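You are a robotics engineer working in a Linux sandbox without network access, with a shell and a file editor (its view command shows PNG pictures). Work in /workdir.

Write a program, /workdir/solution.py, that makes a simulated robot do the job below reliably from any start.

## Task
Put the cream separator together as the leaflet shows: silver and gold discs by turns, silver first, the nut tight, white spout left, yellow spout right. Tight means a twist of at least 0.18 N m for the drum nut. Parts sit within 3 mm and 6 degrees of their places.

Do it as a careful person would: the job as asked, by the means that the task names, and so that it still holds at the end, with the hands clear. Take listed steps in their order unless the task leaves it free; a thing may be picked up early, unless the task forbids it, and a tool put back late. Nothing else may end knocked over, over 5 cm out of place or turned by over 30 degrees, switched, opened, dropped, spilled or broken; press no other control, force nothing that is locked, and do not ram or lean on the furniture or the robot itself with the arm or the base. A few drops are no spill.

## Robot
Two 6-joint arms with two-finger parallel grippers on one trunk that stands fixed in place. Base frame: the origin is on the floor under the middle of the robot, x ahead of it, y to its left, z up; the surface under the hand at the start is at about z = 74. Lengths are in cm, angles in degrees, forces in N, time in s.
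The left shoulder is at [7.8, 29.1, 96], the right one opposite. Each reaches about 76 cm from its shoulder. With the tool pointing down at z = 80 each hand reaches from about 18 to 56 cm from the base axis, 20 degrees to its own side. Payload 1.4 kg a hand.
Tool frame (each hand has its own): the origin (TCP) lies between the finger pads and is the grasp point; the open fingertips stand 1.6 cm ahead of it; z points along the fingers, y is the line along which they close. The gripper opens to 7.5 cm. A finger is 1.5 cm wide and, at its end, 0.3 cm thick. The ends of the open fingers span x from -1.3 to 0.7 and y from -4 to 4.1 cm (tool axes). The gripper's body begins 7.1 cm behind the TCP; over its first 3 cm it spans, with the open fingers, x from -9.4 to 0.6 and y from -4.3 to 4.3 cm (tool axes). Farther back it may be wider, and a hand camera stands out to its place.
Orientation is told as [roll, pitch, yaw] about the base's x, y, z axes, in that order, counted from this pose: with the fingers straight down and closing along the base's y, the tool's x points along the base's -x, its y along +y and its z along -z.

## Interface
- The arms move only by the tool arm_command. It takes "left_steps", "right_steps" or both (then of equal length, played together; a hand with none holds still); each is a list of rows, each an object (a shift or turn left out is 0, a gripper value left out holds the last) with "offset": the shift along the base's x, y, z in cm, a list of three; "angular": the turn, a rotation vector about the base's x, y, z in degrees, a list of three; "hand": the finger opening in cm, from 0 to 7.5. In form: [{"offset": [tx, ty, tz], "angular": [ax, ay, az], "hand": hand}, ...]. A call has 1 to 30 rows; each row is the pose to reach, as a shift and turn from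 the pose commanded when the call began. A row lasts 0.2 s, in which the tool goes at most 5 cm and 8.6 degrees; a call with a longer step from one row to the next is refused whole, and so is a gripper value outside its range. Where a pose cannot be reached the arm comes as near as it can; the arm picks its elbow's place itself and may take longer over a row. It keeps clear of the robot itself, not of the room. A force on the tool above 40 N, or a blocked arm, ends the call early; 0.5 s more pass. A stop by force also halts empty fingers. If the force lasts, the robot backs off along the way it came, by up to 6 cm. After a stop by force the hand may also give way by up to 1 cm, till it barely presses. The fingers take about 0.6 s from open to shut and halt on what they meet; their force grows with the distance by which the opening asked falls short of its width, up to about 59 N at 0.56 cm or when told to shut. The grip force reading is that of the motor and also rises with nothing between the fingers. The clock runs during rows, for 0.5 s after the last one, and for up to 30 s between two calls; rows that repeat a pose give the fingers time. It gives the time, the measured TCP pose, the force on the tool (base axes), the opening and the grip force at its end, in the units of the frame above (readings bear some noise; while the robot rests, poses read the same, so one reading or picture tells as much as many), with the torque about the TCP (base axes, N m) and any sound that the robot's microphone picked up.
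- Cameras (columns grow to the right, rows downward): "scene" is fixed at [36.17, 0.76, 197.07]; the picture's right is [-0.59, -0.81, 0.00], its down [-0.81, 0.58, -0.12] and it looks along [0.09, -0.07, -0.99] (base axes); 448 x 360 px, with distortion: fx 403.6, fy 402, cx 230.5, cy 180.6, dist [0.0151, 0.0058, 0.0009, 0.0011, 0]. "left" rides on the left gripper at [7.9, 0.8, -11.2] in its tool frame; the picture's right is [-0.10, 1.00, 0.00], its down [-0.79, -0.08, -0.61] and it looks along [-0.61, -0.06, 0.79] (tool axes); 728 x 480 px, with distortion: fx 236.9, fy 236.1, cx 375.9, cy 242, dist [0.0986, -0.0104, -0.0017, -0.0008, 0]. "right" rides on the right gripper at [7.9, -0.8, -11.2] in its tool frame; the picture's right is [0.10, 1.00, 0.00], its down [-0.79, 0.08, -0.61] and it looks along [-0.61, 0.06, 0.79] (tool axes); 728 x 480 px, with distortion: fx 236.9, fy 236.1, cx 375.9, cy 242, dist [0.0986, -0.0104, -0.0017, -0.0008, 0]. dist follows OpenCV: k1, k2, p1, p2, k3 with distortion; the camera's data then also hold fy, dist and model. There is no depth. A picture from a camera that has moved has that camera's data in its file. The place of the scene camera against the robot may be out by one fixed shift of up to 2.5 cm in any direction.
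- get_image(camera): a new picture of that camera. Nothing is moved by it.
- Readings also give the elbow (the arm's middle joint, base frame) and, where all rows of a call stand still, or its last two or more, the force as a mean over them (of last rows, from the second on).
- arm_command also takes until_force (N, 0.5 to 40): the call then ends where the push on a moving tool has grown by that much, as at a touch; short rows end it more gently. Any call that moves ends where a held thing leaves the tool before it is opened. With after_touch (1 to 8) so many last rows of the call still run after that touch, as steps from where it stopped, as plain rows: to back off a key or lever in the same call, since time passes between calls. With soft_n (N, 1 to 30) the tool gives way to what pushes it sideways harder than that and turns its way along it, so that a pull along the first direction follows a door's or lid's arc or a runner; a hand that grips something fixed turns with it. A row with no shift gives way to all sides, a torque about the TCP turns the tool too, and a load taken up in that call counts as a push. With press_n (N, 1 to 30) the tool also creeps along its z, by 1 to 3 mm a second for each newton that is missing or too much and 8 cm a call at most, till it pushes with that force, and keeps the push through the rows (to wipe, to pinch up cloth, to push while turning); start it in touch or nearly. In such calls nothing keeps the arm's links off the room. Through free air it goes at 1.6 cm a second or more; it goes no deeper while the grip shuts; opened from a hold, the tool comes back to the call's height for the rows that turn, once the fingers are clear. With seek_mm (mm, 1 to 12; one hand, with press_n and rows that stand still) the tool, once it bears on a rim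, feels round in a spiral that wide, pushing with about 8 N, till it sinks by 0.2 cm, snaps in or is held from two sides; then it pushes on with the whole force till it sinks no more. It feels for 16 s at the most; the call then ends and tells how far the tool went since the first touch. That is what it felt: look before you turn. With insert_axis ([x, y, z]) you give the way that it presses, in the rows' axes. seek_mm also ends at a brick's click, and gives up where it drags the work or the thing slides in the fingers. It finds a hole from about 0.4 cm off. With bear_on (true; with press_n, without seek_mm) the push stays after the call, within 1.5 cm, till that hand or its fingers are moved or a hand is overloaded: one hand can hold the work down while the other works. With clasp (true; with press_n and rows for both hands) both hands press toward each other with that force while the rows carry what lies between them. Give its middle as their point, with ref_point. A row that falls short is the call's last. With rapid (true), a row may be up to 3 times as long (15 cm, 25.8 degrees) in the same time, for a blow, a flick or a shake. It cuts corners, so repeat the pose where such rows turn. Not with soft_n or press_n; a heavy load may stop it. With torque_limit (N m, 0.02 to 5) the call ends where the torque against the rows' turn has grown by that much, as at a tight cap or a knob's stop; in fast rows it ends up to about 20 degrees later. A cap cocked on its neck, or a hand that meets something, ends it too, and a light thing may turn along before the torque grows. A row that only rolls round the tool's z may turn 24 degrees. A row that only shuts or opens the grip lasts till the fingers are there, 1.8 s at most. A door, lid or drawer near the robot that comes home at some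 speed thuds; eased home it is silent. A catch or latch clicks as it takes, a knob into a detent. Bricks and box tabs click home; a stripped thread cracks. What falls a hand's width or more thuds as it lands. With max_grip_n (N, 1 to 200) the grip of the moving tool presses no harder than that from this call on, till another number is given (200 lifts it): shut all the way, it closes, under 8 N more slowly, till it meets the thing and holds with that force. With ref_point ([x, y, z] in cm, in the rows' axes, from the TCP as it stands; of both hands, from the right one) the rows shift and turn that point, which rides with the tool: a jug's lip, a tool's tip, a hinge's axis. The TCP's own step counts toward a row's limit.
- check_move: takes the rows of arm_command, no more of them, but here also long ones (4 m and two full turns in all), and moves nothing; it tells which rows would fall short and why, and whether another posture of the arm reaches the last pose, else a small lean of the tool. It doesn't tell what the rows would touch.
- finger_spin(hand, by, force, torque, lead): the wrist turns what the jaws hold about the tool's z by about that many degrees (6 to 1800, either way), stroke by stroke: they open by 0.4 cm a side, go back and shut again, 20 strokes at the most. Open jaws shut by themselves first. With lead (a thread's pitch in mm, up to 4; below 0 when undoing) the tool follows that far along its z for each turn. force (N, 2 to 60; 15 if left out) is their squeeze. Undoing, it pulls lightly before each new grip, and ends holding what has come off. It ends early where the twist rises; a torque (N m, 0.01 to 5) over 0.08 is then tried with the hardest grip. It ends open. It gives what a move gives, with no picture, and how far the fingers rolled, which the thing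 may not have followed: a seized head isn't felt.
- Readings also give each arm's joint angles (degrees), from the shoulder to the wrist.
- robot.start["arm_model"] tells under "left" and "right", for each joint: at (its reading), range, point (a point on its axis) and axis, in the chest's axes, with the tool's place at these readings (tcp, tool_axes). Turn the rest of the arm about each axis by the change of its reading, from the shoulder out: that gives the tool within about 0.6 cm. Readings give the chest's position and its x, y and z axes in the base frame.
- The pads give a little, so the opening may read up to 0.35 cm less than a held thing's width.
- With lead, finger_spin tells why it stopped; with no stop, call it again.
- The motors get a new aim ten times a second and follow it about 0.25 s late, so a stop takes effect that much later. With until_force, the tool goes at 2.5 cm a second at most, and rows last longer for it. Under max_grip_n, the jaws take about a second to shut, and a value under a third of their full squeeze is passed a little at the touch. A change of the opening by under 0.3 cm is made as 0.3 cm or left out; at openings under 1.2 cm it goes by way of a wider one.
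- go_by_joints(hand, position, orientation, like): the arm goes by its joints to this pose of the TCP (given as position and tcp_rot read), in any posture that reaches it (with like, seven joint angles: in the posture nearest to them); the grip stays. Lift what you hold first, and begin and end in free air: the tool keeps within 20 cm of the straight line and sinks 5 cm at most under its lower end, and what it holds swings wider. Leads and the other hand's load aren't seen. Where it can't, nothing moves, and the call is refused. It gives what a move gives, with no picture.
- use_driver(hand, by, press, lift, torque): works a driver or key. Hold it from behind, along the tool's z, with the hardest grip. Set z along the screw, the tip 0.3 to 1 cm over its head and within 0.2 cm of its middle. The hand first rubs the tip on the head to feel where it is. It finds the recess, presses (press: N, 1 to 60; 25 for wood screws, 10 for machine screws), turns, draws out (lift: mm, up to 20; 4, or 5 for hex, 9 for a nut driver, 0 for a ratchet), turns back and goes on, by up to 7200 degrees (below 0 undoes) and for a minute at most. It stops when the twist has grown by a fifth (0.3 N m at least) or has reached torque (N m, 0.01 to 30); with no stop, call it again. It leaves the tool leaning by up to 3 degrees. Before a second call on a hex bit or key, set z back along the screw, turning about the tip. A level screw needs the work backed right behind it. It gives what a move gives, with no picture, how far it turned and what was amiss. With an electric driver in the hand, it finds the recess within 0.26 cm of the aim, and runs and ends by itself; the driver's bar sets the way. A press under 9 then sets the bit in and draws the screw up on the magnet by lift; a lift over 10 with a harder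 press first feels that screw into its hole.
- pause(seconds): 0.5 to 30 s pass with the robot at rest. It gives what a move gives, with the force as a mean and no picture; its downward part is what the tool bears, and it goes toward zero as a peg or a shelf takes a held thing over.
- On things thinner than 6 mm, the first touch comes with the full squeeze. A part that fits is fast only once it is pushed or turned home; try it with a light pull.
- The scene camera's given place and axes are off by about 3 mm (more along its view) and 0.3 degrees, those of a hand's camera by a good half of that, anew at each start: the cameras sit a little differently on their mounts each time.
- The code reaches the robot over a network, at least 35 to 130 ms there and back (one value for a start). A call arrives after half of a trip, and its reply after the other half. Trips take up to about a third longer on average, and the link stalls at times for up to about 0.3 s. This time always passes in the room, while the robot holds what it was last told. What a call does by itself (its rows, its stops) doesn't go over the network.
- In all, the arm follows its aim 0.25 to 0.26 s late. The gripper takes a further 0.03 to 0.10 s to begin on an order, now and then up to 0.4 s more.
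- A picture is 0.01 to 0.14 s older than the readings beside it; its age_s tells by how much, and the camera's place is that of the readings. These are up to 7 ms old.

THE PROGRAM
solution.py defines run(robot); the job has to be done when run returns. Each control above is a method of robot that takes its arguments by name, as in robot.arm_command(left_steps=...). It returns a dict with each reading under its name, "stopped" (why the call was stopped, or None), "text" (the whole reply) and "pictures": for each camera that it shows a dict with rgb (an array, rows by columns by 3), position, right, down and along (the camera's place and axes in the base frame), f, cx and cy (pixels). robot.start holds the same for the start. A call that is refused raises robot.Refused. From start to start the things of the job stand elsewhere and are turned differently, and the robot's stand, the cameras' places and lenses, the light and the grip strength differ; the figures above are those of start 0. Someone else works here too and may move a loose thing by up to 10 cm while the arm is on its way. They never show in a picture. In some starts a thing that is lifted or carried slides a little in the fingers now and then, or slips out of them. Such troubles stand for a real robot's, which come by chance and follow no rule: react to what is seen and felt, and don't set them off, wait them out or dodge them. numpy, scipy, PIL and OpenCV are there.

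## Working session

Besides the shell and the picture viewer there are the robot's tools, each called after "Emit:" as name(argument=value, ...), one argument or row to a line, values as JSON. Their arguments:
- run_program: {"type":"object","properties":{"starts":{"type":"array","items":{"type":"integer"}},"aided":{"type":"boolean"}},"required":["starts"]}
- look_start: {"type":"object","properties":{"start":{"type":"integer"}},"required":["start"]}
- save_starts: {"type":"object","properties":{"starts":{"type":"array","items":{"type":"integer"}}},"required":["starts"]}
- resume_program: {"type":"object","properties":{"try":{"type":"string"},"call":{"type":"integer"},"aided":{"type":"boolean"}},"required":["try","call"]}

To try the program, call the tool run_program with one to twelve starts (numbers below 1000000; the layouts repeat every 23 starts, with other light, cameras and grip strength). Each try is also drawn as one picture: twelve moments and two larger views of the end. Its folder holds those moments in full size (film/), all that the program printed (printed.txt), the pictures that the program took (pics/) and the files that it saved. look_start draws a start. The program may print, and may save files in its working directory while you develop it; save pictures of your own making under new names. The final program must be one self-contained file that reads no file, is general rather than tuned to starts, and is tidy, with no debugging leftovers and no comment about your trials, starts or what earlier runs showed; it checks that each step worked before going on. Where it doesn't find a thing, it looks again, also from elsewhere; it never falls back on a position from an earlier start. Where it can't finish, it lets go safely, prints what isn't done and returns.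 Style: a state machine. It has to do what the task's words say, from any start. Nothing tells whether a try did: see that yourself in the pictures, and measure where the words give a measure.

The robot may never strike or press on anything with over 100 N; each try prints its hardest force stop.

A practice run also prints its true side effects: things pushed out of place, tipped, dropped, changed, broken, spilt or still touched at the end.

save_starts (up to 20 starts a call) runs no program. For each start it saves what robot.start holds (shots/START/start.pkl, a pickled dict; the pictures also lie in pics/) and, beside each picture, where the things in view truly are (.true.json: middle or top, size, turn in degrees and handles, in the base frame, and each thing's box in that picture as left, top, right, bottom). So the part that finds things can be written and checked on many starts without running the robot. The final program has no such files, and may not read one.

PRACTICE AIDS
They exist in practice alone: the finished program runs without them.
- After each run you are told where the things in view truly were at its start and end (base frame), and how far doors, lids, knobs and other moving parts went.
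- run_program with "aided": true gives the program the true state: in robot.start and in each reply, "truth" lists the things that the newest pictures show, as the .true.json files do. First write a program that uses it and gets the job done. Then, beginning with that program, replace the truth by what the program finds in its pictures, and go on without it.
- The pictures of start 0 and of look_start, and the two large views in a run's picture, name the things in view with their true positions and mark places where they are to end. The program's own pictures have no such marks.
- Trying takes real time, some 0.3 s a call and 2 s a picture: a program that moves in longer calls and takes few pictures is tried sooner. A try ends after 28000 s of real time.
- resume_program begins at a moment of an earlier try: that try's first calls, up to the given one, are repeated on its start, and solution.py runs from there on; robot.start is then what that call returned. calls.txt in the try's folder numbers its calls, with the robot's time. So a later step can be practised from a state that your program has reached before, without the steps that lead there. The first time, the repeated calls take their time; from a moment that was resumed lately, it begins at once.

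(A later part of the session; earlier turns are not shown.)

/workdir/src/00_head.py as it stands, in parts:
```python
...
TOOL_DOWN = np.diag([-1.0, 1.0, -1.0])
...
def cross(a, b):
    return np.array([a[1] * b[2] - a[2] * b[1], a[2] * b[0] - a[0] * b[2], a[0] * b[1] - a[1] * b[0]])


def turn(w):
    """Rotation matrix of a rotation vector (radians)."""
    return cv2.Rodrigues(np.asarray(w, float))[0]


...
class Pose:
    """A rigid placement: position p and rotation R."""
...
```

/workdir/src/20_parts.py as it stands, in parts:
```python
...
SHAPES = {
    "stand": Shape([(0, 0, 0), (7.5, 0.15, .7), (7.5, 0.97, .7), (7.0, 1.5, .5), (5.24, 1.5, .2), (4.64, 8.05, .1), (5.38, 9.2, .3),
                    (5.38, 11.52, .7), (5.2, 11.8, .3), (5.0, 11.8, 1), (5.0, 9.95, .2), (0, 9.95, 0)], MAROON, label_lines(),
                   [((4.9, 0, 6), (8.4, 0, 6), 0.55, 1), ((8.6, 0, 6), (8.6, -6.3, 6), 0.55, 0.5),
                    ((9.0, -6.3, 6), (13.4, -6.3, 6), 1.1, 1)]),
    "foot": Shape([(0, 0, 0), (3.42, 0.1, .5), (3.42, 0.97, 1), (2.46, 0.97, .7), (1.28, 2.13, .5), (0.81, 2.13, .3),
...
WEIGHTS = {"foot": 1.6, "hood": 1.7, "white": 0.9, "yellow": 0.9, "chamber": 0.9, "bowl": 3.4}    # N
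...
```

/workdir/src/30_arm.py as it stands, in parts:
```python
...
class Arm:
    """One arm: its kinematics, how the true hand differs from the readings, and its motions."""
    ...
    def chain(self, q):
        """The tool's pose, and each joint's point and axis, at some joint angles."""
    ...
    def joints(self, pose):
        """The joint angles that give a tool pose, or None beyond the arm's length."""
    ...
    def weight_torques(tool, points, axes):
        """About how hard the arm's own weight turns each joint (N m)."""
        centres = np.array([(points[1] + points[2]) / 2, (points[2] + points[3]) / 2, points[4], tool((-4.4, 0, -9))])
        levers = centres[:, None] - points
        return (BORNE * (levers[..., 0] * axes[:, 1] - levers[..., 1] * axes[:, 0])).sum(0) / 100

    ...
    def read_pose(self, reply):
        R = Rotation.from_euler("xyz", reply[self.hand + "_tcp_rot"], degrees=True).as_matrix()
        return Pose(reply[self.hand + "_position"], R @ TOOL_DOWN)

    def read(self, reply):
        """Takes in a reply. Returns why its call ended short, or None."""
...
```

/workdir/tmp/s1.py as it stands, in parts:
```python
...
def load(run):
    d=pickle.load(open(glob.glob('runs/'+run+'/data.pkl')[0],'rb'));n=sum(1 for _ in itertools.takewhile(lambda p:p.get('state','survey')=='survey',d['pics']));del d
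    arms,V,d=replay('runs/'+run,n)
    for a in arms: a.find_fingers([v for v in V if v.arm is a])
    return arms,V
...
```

```bash
cd /workdir; export OMP_NUM_THREADS=1 OPENBLAS_NUM_THREADS=1; cat > tmp/r2.py <<'E'
exec(open('/workdir/dev/lib.py').read())
def track(run):
    d=pickle.load(open(glob.glob('runs/%s*/data.pkl'%run)[0],'rb'))
    class R: start=d['start']
    A={h:Arm(R,h) for h in('left','right')};C={h:None for h in A};out=[]
    for i,(name,k,r) in enumerate(d['log']):
        if name=='go_by_joints':
            h=k['hand'];C[h]=Pose(k['position'],Rotation.from_euler('xyz',k['orientation'],degrees=True).as_matrix()@TOOL_DOWN)
        elif name=='arm_command':
            h='left' if 'left_steps' in k else 'right';row=k[h+'_steps'][-1]
            if C[h] is None: continue
            if r.get('stopped') or 'press_n' in k: C[h]=None;continue
            C[h]=Pose(C[h].p+row['offset'],turn(np.radians(row['angular']))@C[h].R)
        else: continue
        a=A[h];out.append((i+1,name,h,len(k.get(h+'_steps',[])),a.joints(C[h]),a.joints(a.read_pose(r)),r[h+'_grip_width']))
    return out,A
if __name__=='__main__':
  for run,a,b in [('053_start117',986,998),('053_start123',970,982),('053_start117',1072,1084),('053_start117',907,935),('053_start121',1142,1152)]:
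    o,A=track(run);print(run);last=None
    for n,name,h,rows,s,q,w in o:
        if a<=n<=b: print(n,name[:3],rows,'dq',np.degrees(q-last[1]),'ds',np.degrees(s-last[0]),'lag',np.degrees(s-q))
        last=s,q
E
python3 tmp/r2.py
```

```text
053_start117
987 arm 30 dq [ 33.9  -69.31  58.31  10.69   1.44   1.44] ds [ 33.8  -68.82  58.61   9.88   1.42   1.42] lag [-0.05  0.13 -0.11 -0.29 -0.17  0.17]
988 arm 1 dq [-0.09 -0.    0.07 -0.07 -0.09  0.01] ds [0. 0. 0. 0. 0. 0.] lag [ 0.05  0.13 -0.19 -0.22 -0.07  0.17]
989 go_ 0 dq [ 0.07 -0.01 -0.01  0.03  0.05  0.05] ds [-0.  0.  0.  0.  0.  0.] lag [-0.03  0.15 -0.17 -0.25 -0.13  0.12]
991 arm 2 dq [-0.04 -0.24 -0.05  0.2   0.32  0.11] ds [-0.05 -0.52 -0.24  0.85  0.69  0.81] lag [-0.04 -0.14 -0.36  0.39  0.25  0.82]
992 arm 1 dq [ 0.04  0.15  0.79 -0.35 -0.17 -0.01] ds [ 0.01  0.58  0.98 -2.01 -0.99 -0.34] lag [-0.07  0.29 -0.17 -1.27 -0.57  0.49]
993 arm 1 dq [-0.1   0.29  0.29 -0.38  0.09  0.01] ds [-0.    0.12  0.7  -0.81  0.59  0.05] lag [ 0.03  0.11  0.24 -1.7  -0.07  0.54]
994 arm 1 dq [ 0.09  0.12  0.62 -0.94 -0.1  -0.02] ds [ 0.02 -0.08  0.69 -0.82 -0.29 -0.03] lag [-0.04 -0.08  0.31 -1.58 -0.26  0.53]
995 arm 1 dq [-0.14 -0.04  1.09 -1.26 -0.05  0.03] ds [-0.01  0.18  0.68 -0.82  0.33  0.08] lag [ 0.09  0.14 -0.1  -1.15  0.12  0.57]
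997 arm 1 dq [ 0.03 -0.02  0.09 -0.06  0.12  0.02] ds [-0.1  -0.2   0.03  0.87 -0.23 -0.36] lag [-0.03 -0.04 -0.16 -0.21 -0.23  0.19]
998 arm 2 dq [-0.01  0.01 -0.06  0.04 -0.01 -0.01] ds [0. 0. 0. 0. 0. 0.] lag [-0.02 -0.05 -0.1  -0.26 -0.22  0.2 ]
053_start123
971 arm 30 dq [ 38.49 -68.14  56.11   8.3    5.74   5.57] ds [ 38.54 -67.68  56.77   7.49   5.95   5.61] lag [ 0.06  0.1   0.14 -0.26  0.29 -0.24]
972 arm 3 dq [-0.05  2.82 -0.04  0.02  0.03 -0.04] ds [ 0.    2.67 -0.    0.    0.    0.  ] lag [ 0.11 -0.06  0.18 -0.28  0.26 -0.2 ]
973 go_ 0 dq [ 0.13 -0.08  0.15  0.03  0.02  0.02] ds [0. 0. 0. 0. 0. 0.] lag [-0.02  0.02  0.03 -0.31  0.24 -0.22]
975 arm 2 dq [-0.21 -0.42 -0.09  0.69 -0.38 -0.08] ds [-0.31 -0.85 -0.08  1.15 -0.96 -0.72] lag [-0.12 -0.41  0.04  0.15 -0.34 -0.86]
976 arm 1 dq [-0.05 -0.09  0.95 -0.47  0.02 -0.17] ds [ 0.02  0.47  0.82 -2.    0.5   0.22] lag [-0.06  0.15 -0.1  -1.38  0.14 -0.47]
977 arm 1 dq [ 0.02  0.43  0.28 -0.71 -0.02  0.09] ds [ 0.01  0.32  0.68 -0.81 -0.06  0.64] lag [-0.07  0.04  0.3  -1.48  0.1   0.08]
978 arm 1 dq [-0.12 -0.11  0.9  -1.1  -0.01 -0.02] ds [ 0.   -0.19  0.67 -0.81  0.07 -0.31] lag [ 0.05 -0.04  0.07 -1.19  0.17 -0.21]
979 arm 1 dq [ 0.    0.36  0.79 -1.16 -0.07 -0.07] ds [ 0.03  0.47  0.66 -0.81  0.04  0.09] lag [ 0.08  0.07 -0.06 -0.85  0.28 -0.05]
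981 arm 1 dq [-0.05  0.01  0.01 -0.02  0.03  0.03] ds [-0.08 -0.14 -0.01  0.61 -0.11 -0.17] lag [ 0.05 -0.08 -0.08 -0.22  0.13 -0.25]
982 arm 2 dq [ 0.04  0.01 -0.01  0.    0.03  0.03] ds [0. 0. 0. 0. 0. 0.] lag [ 0.01 -0.09 -0.07 -0.22  0.1  -0.28]
053_start117
1073 arm 30 dq [ 64.26 -23.88 -25.36  43.09   2.45   4.48] ds [ 64.32 -22.92 -25.6   42.6    2.95   4.33] lag [ 0.01  0.35 -0.45 -0.43 -0.43  0.51]
1074 arm 4 dq [-0.07  6.53 -0.32 -0.1   0.01 -0.02] ds [ 0.   6.4 -0.   0.   0.   0. ] lag [ 0.08  0.22 -0.12 -0.33 -0.43  0.54]
1075 go_ 0 dq [ 0.04  0.09 -0.01  0.02 -0.03 -0.06] ds [ 0.  0.  0. -0.  0. -0.] lag [ 0.04  0.13 -0.11 -0.35 -0.4   0.59]
1077 arm 2 dq [ 0.15  0.43 -0.4   0.48  0.49  0.4 ] ds [ 0.05  0.39 -0.53  0.92  0.29  0.68] lag [-0.06  0.09 -0.24  0.1  -0.61  0.87]
1078 arm 1 dq [-0.09 -0.09  0.75 -0.27 -0.35 -0.08] ds [-0.03 -0.78  1.37 -2.05 -1.   -1.01] lag [ 0.01 -0.61  0.39 -1.69 -1.26 -0.07]
1079 arm 1 dq [-0.06 -0.29  1.   -0.81 -0.01 -0.24] ds [ 0.02 -0.22  1.07 -0.85  0.83  0.  ] lag [ 0.09 -0.55  0.46 -1.73 -0.42  0.17]
1080 arm 2 dq [-0.05 -0.5   1.55 -1.24  0.03  0.05] ds [ 0.02 -0.21  1.05 -0.84  0.05  0.72] lag [ 0.15 -0.26 -0.03 -1.33 -0.4   0.84]
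1081 arm 2 dq [ 0.07  0.1   0.77 -0.67  0.03  0.06] ds [ 0.01  0.17  1.03 -0.84 -0.08 -0.16] lag [ 0.1  -0.19  0.23 -1.49 -0.51  0.62]
1083 arm 1 dq [-0.06 -0.04 -0.03 -0.04 -0.13 -0.06] ds [-0.1  -0.05 -0.44  1.01 -0.36  0.06] lag [ 0.06 -0.2  -0.19 -0.45 -0.74  0.74]
1084 arm 2 dq [-0.02  0.1  -0.5   0.1  -0.42  0.16] ds [0. 0. 0. 0. 0. 0.] lag [ 0.08 -0.3   0.31 -0.54 -0.32  0.58]
053_start117
907 arm 30 dq [ 56.21 -50.96  22.7   16.78  16.71 153.95] ds [ 56.22 -50.47  22.37  16.64  17.14 155.69] lag [ 0.07 -0.05 -0.34  0.38  0.45  1.8 ]
908 arm 10 dq [ 8.61  9.53  3.57  2.52  2.27 24.57] ds [ 8.62  9.97  3.3   2.11  2.07 23.26] lag [ 0.09  0.4  -0.61 -0.02  0.24  0.48]
909 go_ 0 dq [ 0.12  0.19 -0.23  0.04 -0.    0.02] ds [-0.  0.  0.  0.  0.  0.] lag [-0.03  0.21 -0.38 -0.06  0.24  0.46]
911 arm 3 dq [ 0.6   1.03 -2.21  2.11  1.59  2.43] ds [ 0.75  0.95 -2.05  2.31  1.81  2.46] lag [ 0.13  0.13 -0.22  0.14  0.46  0.49]
912 arm 2 dq [ 0.15 -0.13 -0.02 -0.47 -0.02 -0.15] ds [-0.01 -0.41  0.11 -1.2  -0.57 -0.94] lag [-0.03 -0.14 -0.09 -0.59 -0.08 -0.3 ]
914 arm 2 dq [-0.15 -0.32  0.37  0.16 -0.03  0.08] ds [-0.07 -0.26  0.32  0.71 -0.26  0.44] lag [ 0.04 -0.08 -0.14 -0.04 -0.31  0.06]
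915 arm 2 dq [ 0.15  0.24 -0.16 -0.18  0.01  0.03] ds [ 0.03  0.49 -0.28 -0.64  0.09 -0.3 ] lag [-0.07  0.17 -0.26 -0.5  -0.24 -0.27]
916 arm 3 dq [-0.14 -0.48  3.14 -2.56 -0.01 -0.02] ds [-0.03 -0.75  3.14 -2.79 -0.04 -0.13] lag [ 0.03 -0.11 -0.26 -0.73 -0.26 -0.38]
917 arm 3 dq [ 0.17  0.04  2.71 -2.75  0.   -0.03] ds [ 0.02  0.42  2.71 -2.62  0.04  0.06] lag [-0.12  0.28 -0.25 -0.6  -0.23 -0.3 ]
918 arm 3 dq [-0.06  0.09  2.25 -2.24 -0.01  0.06] ds [-0.04  0.    2.57 -2.59 -0.    0.09] lag [-0.1   0.19  0.06 -0.96 -0.21 -0.27]
919 arm 3 dq [-0.2   0.29  2.17 -2.51  0.01 -0.31] ds [ 0.01  0.18  2.44 -2.57  0.05 -0.23] lag [ 0.11  0.08  0.33 -1.02 -0.18 -0.19]
920 arm 3 dq [ 0.08  0.42  2.21 -2.51 -0.01  0.1 ] ds [ 0.04  0.2   2.31 -2.56 -0.03  0.97] lag [ 0.07 -0.14  0.43 -1.06 -0.19  0.68]
921 arm 3 dq [ 0.01  0.16  2.26 -2.52  0.01 -0.01] ds [-0.02  0.25  2.19 -2.54  0.05 -0.25] lag [ 0.04 -0.05  0.35 -1.09 -0.15  0.44]
922 arm 3 dq [ 0.    0.63  2.   -2.53 -0.01  0.02] ds [-0.01  0.62  2.07 -2.53 -0.04  0.02] lag [ 0.03 -0.05  0.42 -1.1  -0.18  0.44]
924 arm 2 dq [ 0.15 -0.32  0.15 -0.15  0.44  0.2 ] ds [ 0.09 -0.41 -0.42  0.87  0.85  0.29] lag [-0.03 -0.14 -0.15 -0.08  0.23  0.53]
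925 arm 1 dq [-0.07  0.12  0.72 -0.58 -0.23 -0.02] ds [-0.03  0.69  0.75 -1.3  -1.   -0.75] lag [ 0.    0.42 -0.12 -0.8  -0.54 -0.19]
926 arm 1 dq [-0.13  0.16  0.59 -0.86  0.01 -0.05] ds [ 0.01  0.16  0.59 -0.75  0.43  0.07] lag [ 0.14  0.42 -0.13 -0.69 -0.12 -0.07]
927 arm 1 dq [ 0.16  0.42  0.39 -0.9   0.01  0.04] ds [ 0.02  0.17  0.58 -0.75 -0.04  0.16] lag [ 0.01  0.18  0.06 -0.54 -0.18  0.05]
928 arm 1 dq [-0.07  0.22  0.52 -0.44  0.06 -0.02] ds [-0.04  0.18  0.57 -0.75 -0.04 -0.16] lag [ 0.04  0.14  0.11 -0.86 -0.27 -0.1 ]
930 arm 3 dq [ 0.24 -0.67  0.42 -0.59  0.4  -0.59] ds [ 0.21 -1.25  0.54 -0.51  0.97 -0.88] lag [ 0.01 -0.44  0.23 -0.77  0.29 -0.39]
932 arm 2 dq [ 0.67 -0.03 -0.22  0.58  0.06  1.21] ds [ 0.52  0.06 -0.11  1.16 -0.64  1.73] lag [-0.14 -0.34  0.34 -0.18 -0.42  0.13]
934 arm 1 dq [-0.11  0.04 -0.05 -0.03 -0.1  -0.11] ds [ 0.14  0.28 -0.39  0.08  0.41 -0.08] lag [ 0.11 -0.11 -0.01 -0.08  0.09  0.17]
935 arm 2 dq [ 0.03  0.14 -0.47  0.04  0.04 -0.03] ds [0. 0. 0. 0. 0. 0.] lag [ 0.08 -0.24  0.47 -0.12  0.05  0.19]
053_start121
1143 arm 30 dq [ 41.43 -12.59 -65.54  48.95  -2.28  -3.52] ds [ 41.58 -12.22 -65.8   49.55  -2.55  -3.9 ] lag [ 0.19  0.15 -0.34  1.09 -0.31 -0.43]
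1144 arm 28 dq [ 6.03 32.06 -9.56  7.18 -0.53 -0.71] ds [ 5.92 31.94 -9.25  6.46  0.21  0.07] lag [ 0.09  0.04 -0.03  0.37  0.43  0.35]
1145 go_ 0 dq [0. 0. 0. 0. 0. 0.] ds [ 0.  0.  0. -0.  0.  0.] lag [ 0.09  0.04 -0.03  0.37  0.43  0.35]
1147 arm 2 dq [-0.55  0.33 -0.65  0.87 -0.39  0.15] ds [-0.68  0.48 -0.84  1.06 -1.37  0.43] lag [-0.05  0.19 -0.22  0.56 -0.54  0.63]
1148 arm 3 dq [ 0.08 -1.64  4.54 -2.71  0.09  0.2 ] ds [ 0.05 -2.01  4.79 -4.25  0.41 -0.17] lag [-0.07 -0.19  0.03 -0.98 -0.23  0.26]
1149 arm 3 dq [-0.04 -1.36  4.16 -3.   -0.04 -0.01] ds [ 0.01 -1.28  4.2  -2.92 -0.25 -0.66] lag [-0.03 -0.11  0.06 -0.91 -0.43 -0.39]
1150 arm 3 dq [ 0.04 -0.91  3.59 -3.18  0.02 -0.01] ds [ 0.03 -1.12  3.94 -2.83  0.19  0.13] lag [-0.03 -0.31  0.42 -0.56 -0.26 -0.25]
1151 arm 3 dq [-0.02 -1.24  4.13 -3.   -0.02 -0.01] ds [ 0.02 -0.97  3.72 -2.76 -0.    0.12] lag [ 0.01 -0.05  0.   -0.32 -0.24 -0.12]
1152 arm 1 dq [-0.04 -0.06  0.18 -0.12  0.04  0.05] ds [-0.01  0.05 -0.    0.32  0.24  0.12] lag [ 0.03  0.06 -0.18  0.12 -0.04 -0.05]
```

```bash
cd /workdir; export OMP_NUM_THREADS=1 OPENBLAS_NUM_THREADS=1; cat > tmp/r3.py <<'E'
__name__='x';exec(open('/workdir/tmp/r2.py').read())
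import re
D=[]
for f in sorted(glob.glob('runs/053*')):
    run=f[5:];o,A=track(run);d=pickle.load(open(f+'/data.pkl','rb'))
    low={int(l.split()[0]) for l in open(f+'/log.txt') if '  low ' in l}
    P=d['pics'];last={};k=0
    for n,name,h,rows,s,q,w in o:
        pics=[p for p in P if p['call']<n and 'held' in p]
        if n in low and h in last:
            held=pics[-1]['held'];a=A[h];tool,pts,ax=a.chain(q);tw=a.weight_torques(tool,pts,ax)
            tl=np.cross(ax,(tool*Pose(held[1],held[2]))(SHAPES[held[0]].middle)-pts)[:,2]*WEIGHTS.get(held[0],0)/100
            k=k+1 if n-1 in low else 0
            D.append(dict(run=run,kind=held[0],h=h,k=k,rows=rows,dq=np.degrees(q-last[h][1]),ds=np.degrees(s-last[h][0]),lag=np.degrees(s-q),tw=tw,tl=tl,q=np.degrees(q),F=d['log'][n-1][2][h+'_ft_force'][2]))
        last[h]=s,q
pickle.dump(D,open('tmp/desc.pkl','wb'));print(len(D))
E
python3 tmp/r3.py; cat > tmp/r4.py <<'E'
import pickle,numpy as np,collections
np.set_printoptions(suppress=True,linewidth=200,precision=2)
D=[d for d in pickle.load(open('tmp/desc.pkl','rb')) if d['F']<2.5]
G=collections.defaultdict(list)
for d in D: G[d['kind'] if d['kind']!='gold' else 'silver',d['h'],min(d['k'],4)].append(d)
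for k in sorted(G):
    g=G[k]
    if len(g)<4: continue
    f=lambda key,j:np.array([d[key][j] for d in g])
    print(k,len(g),'rows %.1f'%np.mean([d['rows'] for d in g]),' | '.join('J%d dq %.2f lag %.2f±%.2f tw %.2f tl %.2f'%(j+1,f('dq',j).mean(),f('lag',j).mean(),f('lag',j).std(),f('tw',j).mean(),f('tl',j).mean()) for j in(2,3)))
E
python3 tmp/r4.py
```

```text
1529
('bowl', 'right', 0) 18 rows 1.1 J3 dq 0.79 lag 0.11±0.19 tw 4.75 tl -1.10 | J4 dq -0.68 lag -1.87±0.46 tw 1.06 tl -0.36
('bowl', 'right', 1) 18 rows 1.4 J3 dq 0.83 lag 0.07±0.16 tw 4.74 tl -1.09 | J4 dq -0.96 lag -1.87±0.60 tw 1.06 tl -0.36
('bowl', 'right', 2) 18 rows 1.2 J3 dq 0.75 lag 0.12±0.25 tw 4.73 tl -1.09 | J4 dq -0.96 lag -1.86±0.56 tw 1.06 tl -0.36
('bowl', 'right', 3) 18 rows 1.3 J3 dq 0.78 lag 0.09±0.24 tw 4.72 tl -1.09 | J4 dq -0.95 lag -1.86±0.66 tw 1.06 tl -0.36
('bowl', 'right', 4) 26 rows 1.1 J3 dq 0.19 lag 0.04±0.20 tw 3.77 tl -1.03 | J4 dq -1.33 lag -2.39±0.46 tw 1.37 tl -0.55
('chamber', 'right', 0) 12 rows 1.0 J3 dq 0.76 lag 0.06±0.22 tw 5.45 tl -0.35 | J4 dq -0.47 lag -1.34±0.23 tw 1.22 tl -0.12
('chamber', 'right', 1) 12 rows 1.0 J3 dq 0.52 lag 0.24±0.13 tw 5.45 tl -0.34 | J4 dq -0.73 lag -1.42±0.27 tw 1.22 tl -0.12
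('chamber', 'right', 2) 12 rows 1.0 J3 dq 0.77 lag 0.16±0.19 tw 5.44 tl -0.35 | J4 dq -1.00 lag -1.23±0.33 tw 1.22 tl -0.12
('chamber', 'right', 3) 12 rows 1.0 J3 dq 0.79 lag 0.05±0.17 tw 5.43 tl -0.34 | J4 dq -1.01 lag -1.05±0.15 tw 1.22 tl -0.12
('float', 'left', 0) 4 rows 2.0 J3 dq 2.55 lag 0.12±0.28 tw 5.13 tl 0.00 | J4 dq -1.90 lag -0.84±0.23 tw 0.90 tl 0.00
('float', 'left', 1) 4 rows 2.0 J3 dq 1.93 lag 0.38±0.22 tw 5.15 tl 0.00 | J4 dq -1.71 lag -1.03±0.24 tw 0.90 tl 0.00
('float', 'right', 0) 25 rows 1.9 J3 dq 1.48 lag 0.20±0.26 tw 5.25 tl 0.00 | J4 dq -1.38 lag -0.96±0.25 tw 1.03 tl 0.00
('float', 'right', 1) 25 rows 1.8 J3 dq 1.55 lag 0.12±0.21 tw 5.25 tl 0.00 | J4 dq -1.69 lag -0.86±0.28 tw 1.03 tl 0.00
('float', 'right', 2) 15 rows 1.0 J3 dq 0.62 lag 0.13±0.27 tw 5.18 tl 0.00 | J4 dq -0.90 lag -0.72±0.24 tw 1.01 tl 0.00
('float', 'right', 3) 7 rows 1.1 J3 dq 0.31 lag 0.21±0.26 tw 4.97 tl 0.00 | J4 dq -0.62 lag -0.82±0.22 tw 0.86 tl 0.00
('float', 'right', 4) 22 rows 1.2 J3 dq 0.29 lag -0.09±0.32 tw 4.85 tl 0.00 | J4 dq -0.70 lag -0.59±0.26 tw 0.87 tl 0.00
('foot', 'left', 0) 13 rows 1.1 J3 dq 0.93 lag 0.19±0.40 tw 4.99 tl -0.48 | J4 dq -0.61 lag -1.42±0.27 tw 0.74 tl -0.08
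('foot', 'left', 1) 13 rows 1.4 J3 dq 1.02 lag 0.09±0.32 tw 4.99 tl -0.48 | J4 dq -1.09 lag -1.29±0.27 tw 0.74 tl -0.08
('foot', 'left', 2) 13 rows 1.2 J3 dq 0.99 lag -0.01±0.31 tw 4.99 tl -0.48 | J4 dq -1.32 lag -0.90±0.34 tw 0.75 tl -0.08
('foot', 'left', 3) 13 rows 1.0 J3 dq 0.88 lag -0.03±0.35 tw 4.99 tl -0.48 | J4 dq -0.96 lag -0.86±0.39 tw 0.75 tl -0.08
('foot', 'left', 4) 27 rows 1.1 J3 dq 0.78 lag 0.04±0.41 tw 4.97 tl -0.48 | J4 dq -0.87 lag -0.97±0.42 tw 0.75 tl -0.08
('hood', 'left', 0) 24 rows 2.0 J3 dq 1.75 lag 0.17±0.31 tw 5.12 tl -0.55 | J4 dq -1.49 lag -1.24±0.27 tw 0.88 tl -0.12
('hood', 'left', 1) 24 rows 2.1 J3 dq 1.86 lag 0.09±0.28 tw 5.13 tl -0.55 | J4 dq -1.88 lag -1.14±0.29 tw 0.89 tl -0.13
('hood', 'left', 2) 24 rows 2.1 J3 dq 1.57 lag 0.17±0.29 tw 5.13 tl -0.55 | J4 dq -1.70 lag -1.18±0.27 tw 0.89 tl -0.13
('hood', 'left', 3) 17 rows 2.4 J3 dq 1.92 lag 0.23±0.21 tw 5.13 tl -0.55 | J4 dq -2.01 lag -1.24±0.25 tw 0.87 tl -0.12
('hood', 'left', 4) 36 rows 3.0 J3 dq 2.14 lag 0.12±0.42 tw 5.14 tl -0.55 | J4 dq -2.45 lag -1.19±0.38 tw 0.89 tl -0.13
('neck', 'left', 0) 24 rows 1.9 J3 dq 1.64 lag 0.31±0.46 tw 5.14 tl 0.00 | J4 dq -1.43 lag -0.90±0.35 tw 0.87 tl 0.00
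('neck', 'left', 1) 24 rows 2.1 J3 dq 1.79 lag 0.34±0.32 tw 5.15 tl 0.00 | J4 dq -1.75 lag -0.91±0.24 tw 0.87 tl 0.00
('neck', 'left', 2) 24 rows 2.0 J3 dq 1.86 lag 0.17±0.30 tw 5.15 tl 0.00 | J4 dq -1.87 lag -0.75±0.28 tw 0.87 tl 0.00
('neck', 'left', 3) 14 rows 2.6 J3 dq 2.20 lag 0.14±0.34 tw 5.15 tl 0.00 | J4 dq -2.32 lag -0.73±0.32 tw 0.87 tl 0.00
('nut', 'left', 4) 8 rows 1.0 J3 dq 0.08 lag 0.02±0.16 tw 3.31 tl 0.00 | J4 dq -0.64 lag -0.25±0.11 tw -0.37 tl 0.00
('plug', 'right', 0) 12 rows 2.9 J3 dq 4.35 lag 0.26±0.21 tw 4.87 tl 0.00 | J4 dq -2.66 lag -1.05±0.17 tw 1.09 tl 0.00
('plug', 'right', 1) 12 rows 3.0 J3 dq 4.37 lag 0.21±0.25 tw 4.98 tl 0.00 | J4 dq -3.07 lag -1.01±0.20 tw 1.09 tl 0.00
('plug', 'right', 2) 12 rows 3.0 J3 dq 3.83 lag 0.40±0.34 tw 5.07 tl 0.00 | J4 dq -3.26 lag -0.66±0.29 tw 1.10 tl 0.00
('plug', 'right', 3) 12 rows 3.0 J3 dq 3.93 lag 0.24±0.25 tw 5.15 tl 0.00 | J4 dq -2.89 lag -0.59±0.23 tw 1.10 tl 0.00
('silver', 'left', 0) 108 rows 2.7 J3 dq 2.70 lag 0.22±0.35 tw 5.11 tl 0.00 | J4 dq -2.41 lag -0.88±0.29 tw 0.83 tl 0.00
('silver', 'left', 1) 108 rows 2.7 J3 dq 2.51 lag 0.26±0.34 tw 5.11 tl 0.00 | J4 dq -2.52 lag -0.91±0.26 tw 0.83 tl 0.00
('silver', 'left', 2) 108 rows 2.7 J3 dq 2.40 lag 0.20±0.36 tw 5.11 tl 0.00 | J4 dq -2.51 lag -0.85±0.29 tw 0.83 tl 0.00
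('silver', 'left', 3) 108 rows 2.8 J3 dq 2.15 lag 0.20±0.36 tw 5.10 tl 0.00 | J4 dq -2.47 lag -0.77±0.35 tw 0.84 tl 0.00
('silver', 'left', 4) 216 rows 2.9 J3 dq 1.92 lag 0.16±0.34 tw 5.06 tl 0.00 | J4 dq -2.31 lag -0.76±0.31 tw 0.83 tl 0.00
('white', 'right', 0) 24 rows 2.1 J3 dq 1.80 lag 0.18±0.24 tw 4.69 tl -0.24 | J4 dq -1.68 lag -0.78±0.19 tw 0.46 tl -0.01
('white', 'right', 1) 24 rows 2.1 J3 dq 1.74 lag 0.19±0.24 tw 4.70 tl -0.24 | J4 dq -1.78 lag -0.75±0.21 tw 0.46 tl -0.01
('white', 'right', 2) 24 rows 2.0 J3 dq 1.69 lag 0.15±0.24 tw 4.69 tl -0.24 | J4 dq -1.75 lag -0.72±0.21 tw 0.46 tl -0.01
('white', 'right', 3) 20 rows 2.3 J3 dq 1.84 lag 0.06±0.22 tw 4.69 tl -0.24 | J4 dq -1.94 lag -0.66±0.22 tw 0.45 tl -0.01
('white', 'right', 4) 36 rows 2.9 J3 dq 2.22 lag 0.09±0.26 tw 4.70 tl -0.24 | J4 dq -2.53 lag -0.65±0.26 tw 0.46 tl -0.01
('yellow', 'right', 0) 24 rows 2.0 J3 dq 1.62 lag 0.15±0.19 tw 4.89 tl -0.25 | J4 dq -1.51 lag -0.77±0.18 tw 0.61 tl -0.02
('yellow', 'right', 1) 24 rows 2.0 J3 dq 1.65 lag 0.09±0.21 tw 4.89 tl -0.25 | J4 dq -1.68 lag -0.68±0.20 tw 0.61 tl -0.02
('yellow', 'right', 2) 24 rows 1.8 J3 dq 1.49 lag 0.11±0.18 tw 4.88 tl -0.25 | J4 dq -1.52 lag -0.74±0.19 tw 0.61 tl -0.02
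('yellow', 'right', 3) 9 rows 1.0 J3 dq 0.71 lag 0.10±0.23 tw 4.89 tl -0.25 | J4 dq -0.78 lag -0.73±0.15 tw 0.62 tl -0.02
```

```bash
cd /workdir; export OMP_NUM_THREADS=1 OPENBLAS_NUM_THREADS=1; cat > tmp/r5.py <<'E'
__name__='x';exec(open('/workdir/tmp/r2.py').read())
D=[]
for f in sorted(glob.glob('runs/053*')+glob.glob('runs/052*')):
    if not os.path.exists(f+'/data.pkl'): continue
    run=f[5:];o,A=track(run);d=pickle.load(open(f+'/data.pkl','rb'))
    S=[(int(l.split()[0]),l.split()[2]) for l in open(f+'/log.txt') if ' STATE ' in l]
    P=d['pics'];last={}
    for n,name,h,rows,s,q,w in o:
        st=[x for x in S if x[0]<n];st=st[-1][1] if st else 'survey'
        pics=[p for p in P if p['call']<n and 'held' in p]
        r=d['log'][n-1][2]
        if st in('line_up','lower','centre','pick') and h in last and name=='arm_command' and rows<=6 and pics and 'max_grip_n' not in d['log'][n-1][1]:
            held=pics[-1]['held'];a=A[h];tool,pts,ax=a.chain(q);tw=a.weight_torques(tool,pts,ax)
            if st=='pick' and r[h+'_gripper_force']>4 or st!='pick' and not held: pass
            else:
                tl=np.cross(ax,(tool*Pose(held[1],held[2]))(SHAPES[held[0]].middle)-pts)[:,2]*WEIGHTS.get(held[0],0)/100 if st!='pick' else np.zeros(6)
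                D.append(dict(run=run,st=st,kind=st!='pick' and held[0],h=h,rows=rows,dq=np.degrees(q-last[h][1]),ds=np.degrees(s-last[h][0]),lag=np.degrees(s-q),lag0=np.degrees(last[h][0]-last[h][1]),tw=tw,tl=tl,q=np.degrees(q),F=np.array(r[h+'_ft_force'])))
        last[h]=s,q
pickle.dump(D,open('tmp/moves.pkl','wb'));print(len(D))
E
python3 tmp/r5.py; cat > tmp/r6.py <<'E'
import pickle,numpy as np,collections
np.set_printoptions(suppress=True,linewidth=200,precision=2)
D=[d for d in pickle.load(open('tmp/moves.pkl','rb')) if np.linalg.norm(d['F'])<4]
K=np.array([5,5,5,.5,.27,.17]);PL=np.array([0.03, 0.27, 0.14, 0.6, 0.5, 0.55])
f=lambda key:np.array([d[key] for d in D]);dq,lag,tw,tl,lag0,ds=map(f,('dq','lag','tw','tl','lag0','ds'))
for j in range(6):
    m=abs(dq[:,j])>0.3;s=np.sign(dq[m,j]);y=lag[m,j];w=tw[m,j];l=tl[m,j]
    old=y-s*PL[j]-l/K[j]
    X=np.c_[s,s*abs(l-w),l/K[j],w];c=np.linalg.lstsq(X,y,rcond=None)[0];r=y-X@c
    X2=np.c_[X,lag0[m,j]-X[:,2:]@c[2:]];c2=np.linalg.lstsq(X2,y,rcond=None)[0]
    runs=np.array([d['run']+d['h'] for d in D])[m];rr=r.copy()
    for u in set(runs):
        k=runs==u;Z=np.c_[s[k],np.ones(k.sum())];rr[k]-=Z@np.linalg.lstsq(Z,r[k],rcond=None)[0]
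    print('J',j+1,m.sum(),(s>0).sum(),'old rms %.2f'%np.sqrt((old**2).mean()),'new %.2f'%r.std(),'play,mu,load,own',np.array2string(c,precision=3),'with lag0 %.2f'%(y-X2@c2).std(),c2,'per run %.2f'%rr.std())
E
python3 tmp/r6.py
```

```text
4462
J 1 524 145 old rms 0.11 new 0.11 play,mu,load,own [0.044 0.    0.    0.   ] with lag0 0.11 [ 0.04  0.    0.    0.   -0.01] per run 0.09
J 2 1914 1474 old rms 0.18 new 0.17 play,mu,load,own [ 0.142  0.011  0.476 -0.004] with lag0 0.17 [ 0.16  0.01  0.51 -0.    0.14] per run 0.16
J 3 3636 3028 old rms 0.32 new 0.32 play,mu,load,own [-0.039  0.034  0.701  0.005] with lag0 0.31 [0.02 0.02 0.68 0.01 0.25] per run 0.31
J 4 3752 295 old rms 0.37 new 0.31 play,mu,load,own [ 0.479  0.152  1.231 -0.183] with lag0 0.30 [ 0.44  0.15  1.2  -0.17  0.11] per run 0.30
J 5 777 207 old rms 0.18 new 0.17 play,mu,load,own [ 0.437  0.117  0.755 -0.329] with lag0 0.17 [ 0.44  0.13  0.75 -0.35 -0.01] per run 0.15
J 6 573 276 old rms 0.18 new 0.15 play,mu,load,own [   0.444   -0.065    0.674 -100.07 ] with lag0 0.15 [   0.44   -0.08    0.67 -100.6     0.  ] per run 0.13
```

```bash
cd /workdir; cat src/50_plan.py
```

```text
# ---------------------------------------------------------------- planning grips, ways and viewpoints

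BACK_OFF = 6.0      # how far behind a grip the hand stops to look
LIFT = 2.8          # how far a part is lifted straight up
HOVER = 0.8         # how far over the stack a part is lined up
SLACK = 0.12        # how far over its seat a part with play is let go, so that the hand doesn't push it aside


def gap(balls, bodies, floor=TRAY):
    """The least distance from some balls to the floor, the robot's trunk and shoulders, and some bodies; exact up to 4 cm."""
    x, y, z, r = balls.T
    trunk = np.hypot(np.maximum(x - 17.2, 0), np.maximum(z - 85.7, 0))
    shoulder = np.hypot(np.maximum(np.hypot(x - 6, abs(y) - 30) - 6, 0), np.maximum(z - 101, 0))
    least = (np.minimum(np.minimum(trunk, shoulder), z - floor) - r).min()
    for shape, pose in bodies:
        near = balls[np.linalg.norm(balls[:, :3] - pose(shape.middle), axis=1) - balls[:, 3] < shape.extent + 4]
        if len(near):
            least = min(least, (shape.distance(pose.inverse()(near[:, :3])) - near[:, 3]).min())
    return least


def backed(tool, distance):
    return tool.shifted(-distance * tool.axis)


def grip_pose(pinch, azimuth, tilt, side):
    """The tool's pose in a part's frame, leaning toward an azimuth, with the wedge of each finger centred on the pinch."""
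    t = np.radians(tilt)
    tip = pinch.tip + max(-1.1 * np.sin(t), 0)
    depth = pinch.level - tip
    corner = np.array([1.6 * np.sin(t) - 0.55 * np.cos(t), 0, -1.6 * np.cos(t) - 0.55 * np.sin(t)])
    ahead = (1.1 * np.cos(t) - depth * np.tan(t) + (depth - 1.1 * np.sin(t)) * np.tan(np.radians(42) - t)) / 2
    return Pose(R=spin(azimuth)) * Pose([-ahead, side * pinch.offset, tip] - corner, tool_axes(0, tilt))


def ease(arm, tools, opening, bodies, floor=TRAY, shunned=()):
    """How comfortably the arm takes some tool poses: (the least gap, a score), or None if it can't.

    It has to come near some bodies; those that are shunned are given a wider berth."""
    readings = []
    for tool in tools:
        readings.append(arm.solve(tool))
        if readings[-1] is None:
            return None
    balls = np.vstack([arm.balls(q, opening, False) for q in readings])
    berth = gap(balls, shunned, 0) if shunned else np.inf
    least = min(berth, gap(balls, bodies, floor))
    room = min(arm.room(q) for q in readings)
    twist = max(abs(np.degrees(q[4]) - 90) + 0.3 * abs(np.degrees(q[5])) for q in readings)
    return least, 4 * min(least, 0.8) + 2.5 * min(berth, 1.3) + 0.15 * min(room, 10) - 0.02 * twist


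def plan_setting(arm, step, hold, axis, bodies):
    """The best turn about the stack's axis for setting a part down that is held so: (score, turn), or None."""
    pinch, options = PINCHES[step.kind], []
    period = SHAPES[step.kind].period if step.bases else 360
    turns = np.arange(0, 360, 10) if step.turn is None else step.turn + np.arange(0, 360, period)
    for angle in turns:
        tools = [axis * Pose(UP * height, spin(angle - twist)) * step.posture * hold.inverse()
                 for height, twist in ((step.entry + HOVER, 0), (step.seat + step.drop, step.twist))]
        found = ease(arm, tools + [backed(tools[1], 3)], pinch.width + 1.0, bodies, min(TRAY, axis.p[2]))
        if found and found[0] > 0:
            options.append((found[1], angle))
    return max(options, default=None)


def ground(thing):
    """The height of the floor, going by a thing's lowest point, and the edge of the board on which it leans, if it does."""
    pose, slope, floor = thing.pose, np.hypot(*thing.pose.axis[:2]), thing.lowest
    if floor > TRAY + 0.7 or thing.toppled:
        return min(floor, TRAY), []
    if slope < 0.07:
        return pose.p[2], []
    radius = min(thing.shape.profile, key=lambda corner: corner[1] * pose.axis[2] - corner[0] * slope)[0]
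    uphill = ((TRAY - TABLE) / slope - radius) * pose.axis[2] - 0.3 + BOARD.radius
    return floor, [(BOARD, Pose([*(pose.p - uphill * level(heading(pose.axis)))[:2], floor]))]


def spout_in_sight(arm, shape, grip):
    """The share of a part's spout, if it has one, that the hand's camera sees in a grip."""
    if not shape.rods:
        return 0.0
    camera, points = grip * arm.mount, np.vstack([np.linspace(a, b, 6) for a, b, _ in shape.lines[:4]])
    return np.mean(arm.lens.sees(arm.lens.project(camera.inverse()(points))) & ~shape.hides(camera.p, points))


def standing_grips(arm, thing, pinch, step):
    """Sets of grips on a standing part that differ by a turn about its axis, each set with its demerit."""
    tilts = range(-5 * int(angle_between(UP, thing.pose.axis) / 5), step.tilt + 1, 5)
    outward = arm.outward(thing.pose.p) - thing.pose.yaw
    for tilt, side in itertools.product(tilts, (-1, 1) if pinch.offset else (1,)):
        yield abs(tilt - 15) / 40, [grip_pose(pinch, outward + lean, tilt, side) for lean in range(-80, 81, 10)]


def lying_grips(thing, pinch, step):
    """The same for a part on its side. For its place in the stack the camera has to be on the side of its base."""
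    for way, tilt in itertools.product((0,) if step.bases else (0, 180), range(-50, 61, 5)):
        R = tool_axes(heading(thing.pose.axis) + way, tilt)
        grip = thing.pose.inverse() * Pose(thing.pose(UP * pinch.level) - R @ (-0.1, 0, 1), R)
        if angle_between(-UP, grip.axis) <= step.tilt:
            yield abs(tilt) / 40, [Pose(R=spin(roll)) * grip for roll in range(-30, 31, 15)]


def plan_grip(arm, thing, step, axis, others, shallower=0.0):
    """The best grip with which a part can be both taken and set down, as the tool's pose in the part's frame, or None.

    A part that is only to be put aside may be taken by the very top of its rim, which lets the hand reach farther."""
    floor, board = ground(thing)
    pinch, options = thing.pinch._replace(tip=thing.pinch.tip + shallower), []
    for demerit, grips in lying_grips(thing, pinch, step) if thing.toppled else standing_grips(arm, thing, pinch, step):
        takes = []
        for grip in grips:
            tool = thing.pose * grip
            tools = [tool.shifted((LIFT + 0.8) * UP), tool, backed(tool, BACK_OFF / 2), backed(tool, BACK_OFF)]
            found = ease(arm, tools, pinch.opening, board + [thing.body], floor, others)
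            if found and found[0] > 0.05:
                tried = sum(np.exp(-(np.linalg.norm(turn_vector(tool.R @ R.T)) / 0.4) ** 2) for R in thing.failures)
                takes.append((found[1] - demerit - 3 * tried + 2 * spout_in_sight(arm, thing.shape, grip), grip))
        takes.sort(key=lambda take: -take[0])
        for score, grip in takes[:1 if step.turn is None else None]:
            setting = plan_setting(arm, step, grip.inverse(), axis, others)
            if setting:
                options.append((score + setting[0], grip))
    if not options and not step.bases and pinch.offset and pinch.level - pinch.tip > 1.4:
        return plan_grip(arm, thing, step, axis, others, shallower + 0.5)
    return max(options, key=lambda option: option[0], default=(0, None))[1]


def plan_turning(arms, axis, bodies):
    """The best stroke for screwing the nut down: (arm, tilt, the azimuths from first to last), or None."""
    pinch, options = PINCHES["nut"], []
    for arm, tilt in itertools.product(arms, range(0, 41, 4)):
        def clear(azimuth):
            tools = [axis * Pose(UP * height) * grip_pose(pinch, azimuth, tilt, 1) for height in (NUT_SEAT, NUT_SEAT + 3.5)]
            found = ease(arm, tools, pinch.opening, bodies)
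            return bool(found) and found[0] > 0

        for free, azimuths in itertools.groupby(arm.outward(axis.p) - axis.yaw + np.arange(100, -101, -10), clear):
            azimuths = list(azimuths)
            spare = max(len(azimuths) - 13, 0) // 2
            if free and len(azimuths) > 3:
                options.append((10 * min(len(azimuths), 13) - 2.5 * tilt, arm, tilt, azimuths[spare:spare + 13]))
    return max(options, key=lambda option: option[0])[1:] if options else None


def detours():
    """Changes of the joints after the start and before the goal of a way: the shoulder raised, then at random."""
    for first, last in sorted(itertools.product(range(0, 41, 8), repeat=2), key=lambda pair: sum(pair) + max(pair)):
        yield np.radians([[0, -first, 0, 0, 0, 0], [0, -last, 0, 0, 0, 0]])
    chance = np.random.default_rng(0).normal([0, -20, 0, 0, 0, 0], [15, 15, 25, 25, 8, 8], (150, 2, 6))
    yield from np.radians(chance * np.linspace(0.4, 1.3, 150)[:, None, None])


def plan_way(arm, goal, bodies, height):
    """Readings that lead to a goal clear of some bodies, and over some height as far as may be."""
    def gaps_at(q):
        balls = arm.balls(q)
        return np.array([gap(balls, bodies), 2.5 + 0.3 * ((balls[:, 2] - balls[:, 3]).min() - height)])

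    ends = np.array([arm.q, goal])
    first, last = gaps_at(arm.q), gaps_at(goal)
    low, high = np.minimum(arm.limits[:, 0], ends), np.maximum(arm.limits[:, 1], ends)
    best = (-np.inf, None)
    for detour in detours():
        corners = [arm.q, *np.clip(ends + detour, low, high), goal]
        path = [q for a, b in zip(corners, corners[1:]) for q in arm.steps(a, b, 2.0)]
        spare = np.inf
        for i, q in enumerate(path):
            wanted = np.minimum(2.5, np.minimum(first + 0.35 * i, last + 0.35 * (len(path) - 1 - i)) - 0.3)
            spare = min(spare, *(gaps_at(q) - wanted))
            if spare < min(best[0], 0):
                break
        if spare > best[0]:
            best = spare, [b for a, b in zip(corners, corners[1:]) if abs(b - a).max() > 0] or [goal]
        if spare >= 0:
            break
    if best[0] < -1.2:
        raise NoWay(f"no clear way for the {arm.hand} arm")
    return best[1]


def plan_vantage(arm, points, bodies, distance=22.0, swing=0.0, rise=40.0, floor=TRAY):
    """Readings at which the hand's camera sees some points, from about a given way round and up."""
    middle = np.mean(points, 0)
    grid = np.array(list(itertools.product(range(-45, 46, 15), range(10, 71, 10), (1, 1.2, 1.45), range(-45, 46, 15), range(0, 51, 10))))
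    bearing, pitch, far, pan, tilt = grid.T
    a, b = np.radians(arm.outward(middle) + bearing), np.radians(pitch)
    eyes = middle - (far * distance)[:, None] * np.c_[np.cos(a) * np.cos(b), np.sin(a) * np.cos(b), -np.sin(b)]
    axes = Rotation.from_euler("yz", np.c_[-tilt, np.degrees(a) + pan], degrees=True).as_matrix() @ TOOL_DOWN
    pixels = arm.lens.project((points - eyes[:, None]) @ axes @ arm.mount.R)
    score = 8 * arm.lens.sees(pixels).mean(1) - (abs(bearing - swing) + abs(pitch - rise) + 0.4 * abs(pan)) / 30 - 2 * far
    score -= np.linalg.norm(pixels.clip(0, arm.lens.size).mean(1) - [arm.lens.centre[0], 130], axis=1) / 400
    for i in np.argsort(-score)[:2500]:
        q = arm.solve(Pose(eyes[i] - axes[i] @ arm.mount.p, axes[i]))
        if q is not None and gap(arm.balls(q), bodies, floor) > 3:
            return q
    raise NoWay(f"the {arm.hand} hand finds no place to look from")


class Floor:
    """Where the stand can be: its flange on the bare table, and its crank clear of the parts."""

    ORIGIN, CELL, SIZE = np.array([15.0, -40.0]), 0.5, (140, 150)
    CRANK = np.array([(8.6, 0), (8.6, -3), (8.6, -6.3), (11, -6.3), (13.6, -6.3)])
    PIVOT = 5.6         # a sideways pull at the rim turns the stand about a point this far beyond its axis

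    def __init__(self, views, stand):
        self.cells = np.dstack([*(self.ORIGIN[:, None, None] + self.CELL * np.indices(self.SIZE)), np.full(self.SIZE, TABLE + 0.4)])
        tones, back = [], stand.pose.inverse()
        for view in views:
            pixels = view.project(self.cells)
            seen = view.sees(pixels) & (unit(view.pose.p - self.cells)[..., 2] > 0.5)
            seen[seen] = ~stand.shape.hides(back(view.pose.p), back(self.cells[seen]))
            tones.append(np.ma.array(view.lookup(view.tone, pixels)[..., 0], mask=~seen))
        tone = np.ma.median(np.ma.stack(tones), 0).filled(0)
        away = np.linalg.norm(self.cells - stand.pose.p, axis=2)
        taken = (tone < 0.7 * np.percentile(tone[(away > 8.5) & (away < 13)], 60)) & (away > 8.6)
        taken = cv2.morphologyEx(taken.astype(np.uint8), cv2.MORPH_OPEN, np.ones((4, 4), np.uint8), anchor=(-1, -1))
        self.bare = cv2.distanceTransform(1 - taken, cv2.DIST_L2, 5) * self.CELL - stand.shape.radius
        self.bare[self.cells[..., 0] > max(stand.pose.p[0], 52) + 2] = 0
        demerit = np.hypot(self.cells[..., 0] - 25, self.cells[..., 1] + 9) + 0.8 * np.clip(4 - self.bare, 0, 4)
        self.goal = self.cells.reshape(-1, 3)[np.argmin(demerit + 99 * ((self.bare < 1.2) | (self.cells[..., 0] < 34)))][:2]

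    def at(self, image, places):
        return View.lookup(image.astype(np.float32), ((places - self.ORIGIN) / self.CELL)[..., ::-1])

    def room(self, places, yaws):
        """How much the stand has to spare at some places and turns."""
        c, s = np.cos(np.radians(yaws))[..., None], np.sin(np.radians(yaws))[..., None]
        crank = places[..., None, :] + np.stack([c * self.CRANK[:, 0] - s * self.CRANK[:, 1], s * self.CRANK[:, 0] + c * self.CRANK[:, 1]], -1)
        return np.minimum(self.at(self.bare, places) - 0.8, self.at(self.clear, crank).min(-1) - 2.3)

    def chart(self, bodies):
        """Works out how much swinging leads to the goal from each place and turn, going round some bodies."""
        self.clear = np.min([shape.distance(pose.inverse()(self.cells + 5.6 * UP)) for shape, pose in bodies], 0)
        i, j, k = np.indices((36, 41, 36))
        toll = np.where(self.room(self.goal + np.stack([i - 4, j - 20], -1), 10.0 * k) > 0, 1.0, 6.0)
        self.far = np.full(toll.shape, 999.0)
        self.far[4, 20, 0] = 0
        for _ in range(60):
            for move in itertools.product((-1, 0, 1), repeat=3):
                shift, twist = np.hypot(*move[:2]), 1.2 * abs(move[2])
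                self.far = np.minimum(self.far, np.roll(self.far, move, (0, 1, 2)) + toll * (max(shift, twist) + 0.35 * min(shift, twist)))

    def cost(self, places, yaws):
        return map_coordinates(self.far, [*(places - self.goal + (4, 20)).T, yaws / 10], order=1, mode="grid-wrap")

    def strokes(self, pose):
        """Swings by the rim, best first: the azimuth of the grip, and the stand's poses on the way.

        A straight pull at the rim would tip the stand, so each swing draws it only a little toward the grip."""
        turns = np.r_[-52:-12:4, -12:13:1.5, 16:53:4]
        azimuth, angle, draw = (g.ravel() for g in np.meshgrid(np.arange(0, 360, 10), turns, np.linspace(0, 0.05, 3), indexing="ij"))
        swept = angle[:, None] * np.linspace(0, 1, 13)
        moves = (draw * abs(angle) + 1j * self.PIVOT * np.radians(angle))[:, None] / 12 * np.exp(1j * np.radians(azimuth[:, None] + swept))
        moves[:, 1:], moves[:, 0] = (moves[:, 1:] + moves[:, :-1]) / 2, 0
        places, yaws = pose.p[:2] + np.dstack([moves.real, moves.imag]).cumsum(1), pose.yaw + swept
        room = self.room(places[:, ::2], yaws[:, ::2])
        cost = self.cost(places[:, -1], yaws[:, -1]) + 999 * (room.min(1) < np.minimum(room[:, 0], 0) - 0.05)
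        for i in np.argsort(cost)[:np.sum(cost < self.cost(places[:1, 0], yaws[:1, 0])[0] - 0.1)]:
            yield azimuth[i], [Pose([*p, pose.p[2]], spin(yaw)) for p, yaw in zip(places[i], yaws[i])]


def plan_stroke(arms, floor, stand, bodies):
    """The best pull that an arm can make: (arm, grip in the stand's frame, the stand's poses), or None."""
    pinch = PINCHES["stand"]
    for azimuth, poses in floor.strokes(stand.pose):
        options = []
        for arm, side in itertools.product(arms, (-1, 1)):
            lean = azimuth - 90 * side
            if abs(wrap(lean - arm.outward(stand.pose.p))) > 80:
                continue
            for tilt in range(5, 46, 8):
                grip = grip_pose(pinch, lean - stand.pose.yaw, tilt, side)
                tools = [poses[-1] * grip, poses[0] * grip, poses[6] * grip] + [backed(p * grip, BACK_OFF) for p in (poses[0], poses[-1])]
                found = ease(arm, tools, pinch.opening, bodies)
                if found and found[0] > 1.5 and min(arm.room(arm.solve(tool)) for tool in tools[:3]) > 4:
                    if ease(arm, tools[1:2], pinch.opening, [stand.body])[0] > -0.05:
                        options.append((found[1] - tilt / 15, arm, grip))
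        if options:
            return *max(options, key=lambda option: option[0])[1:], poses
    return None
```

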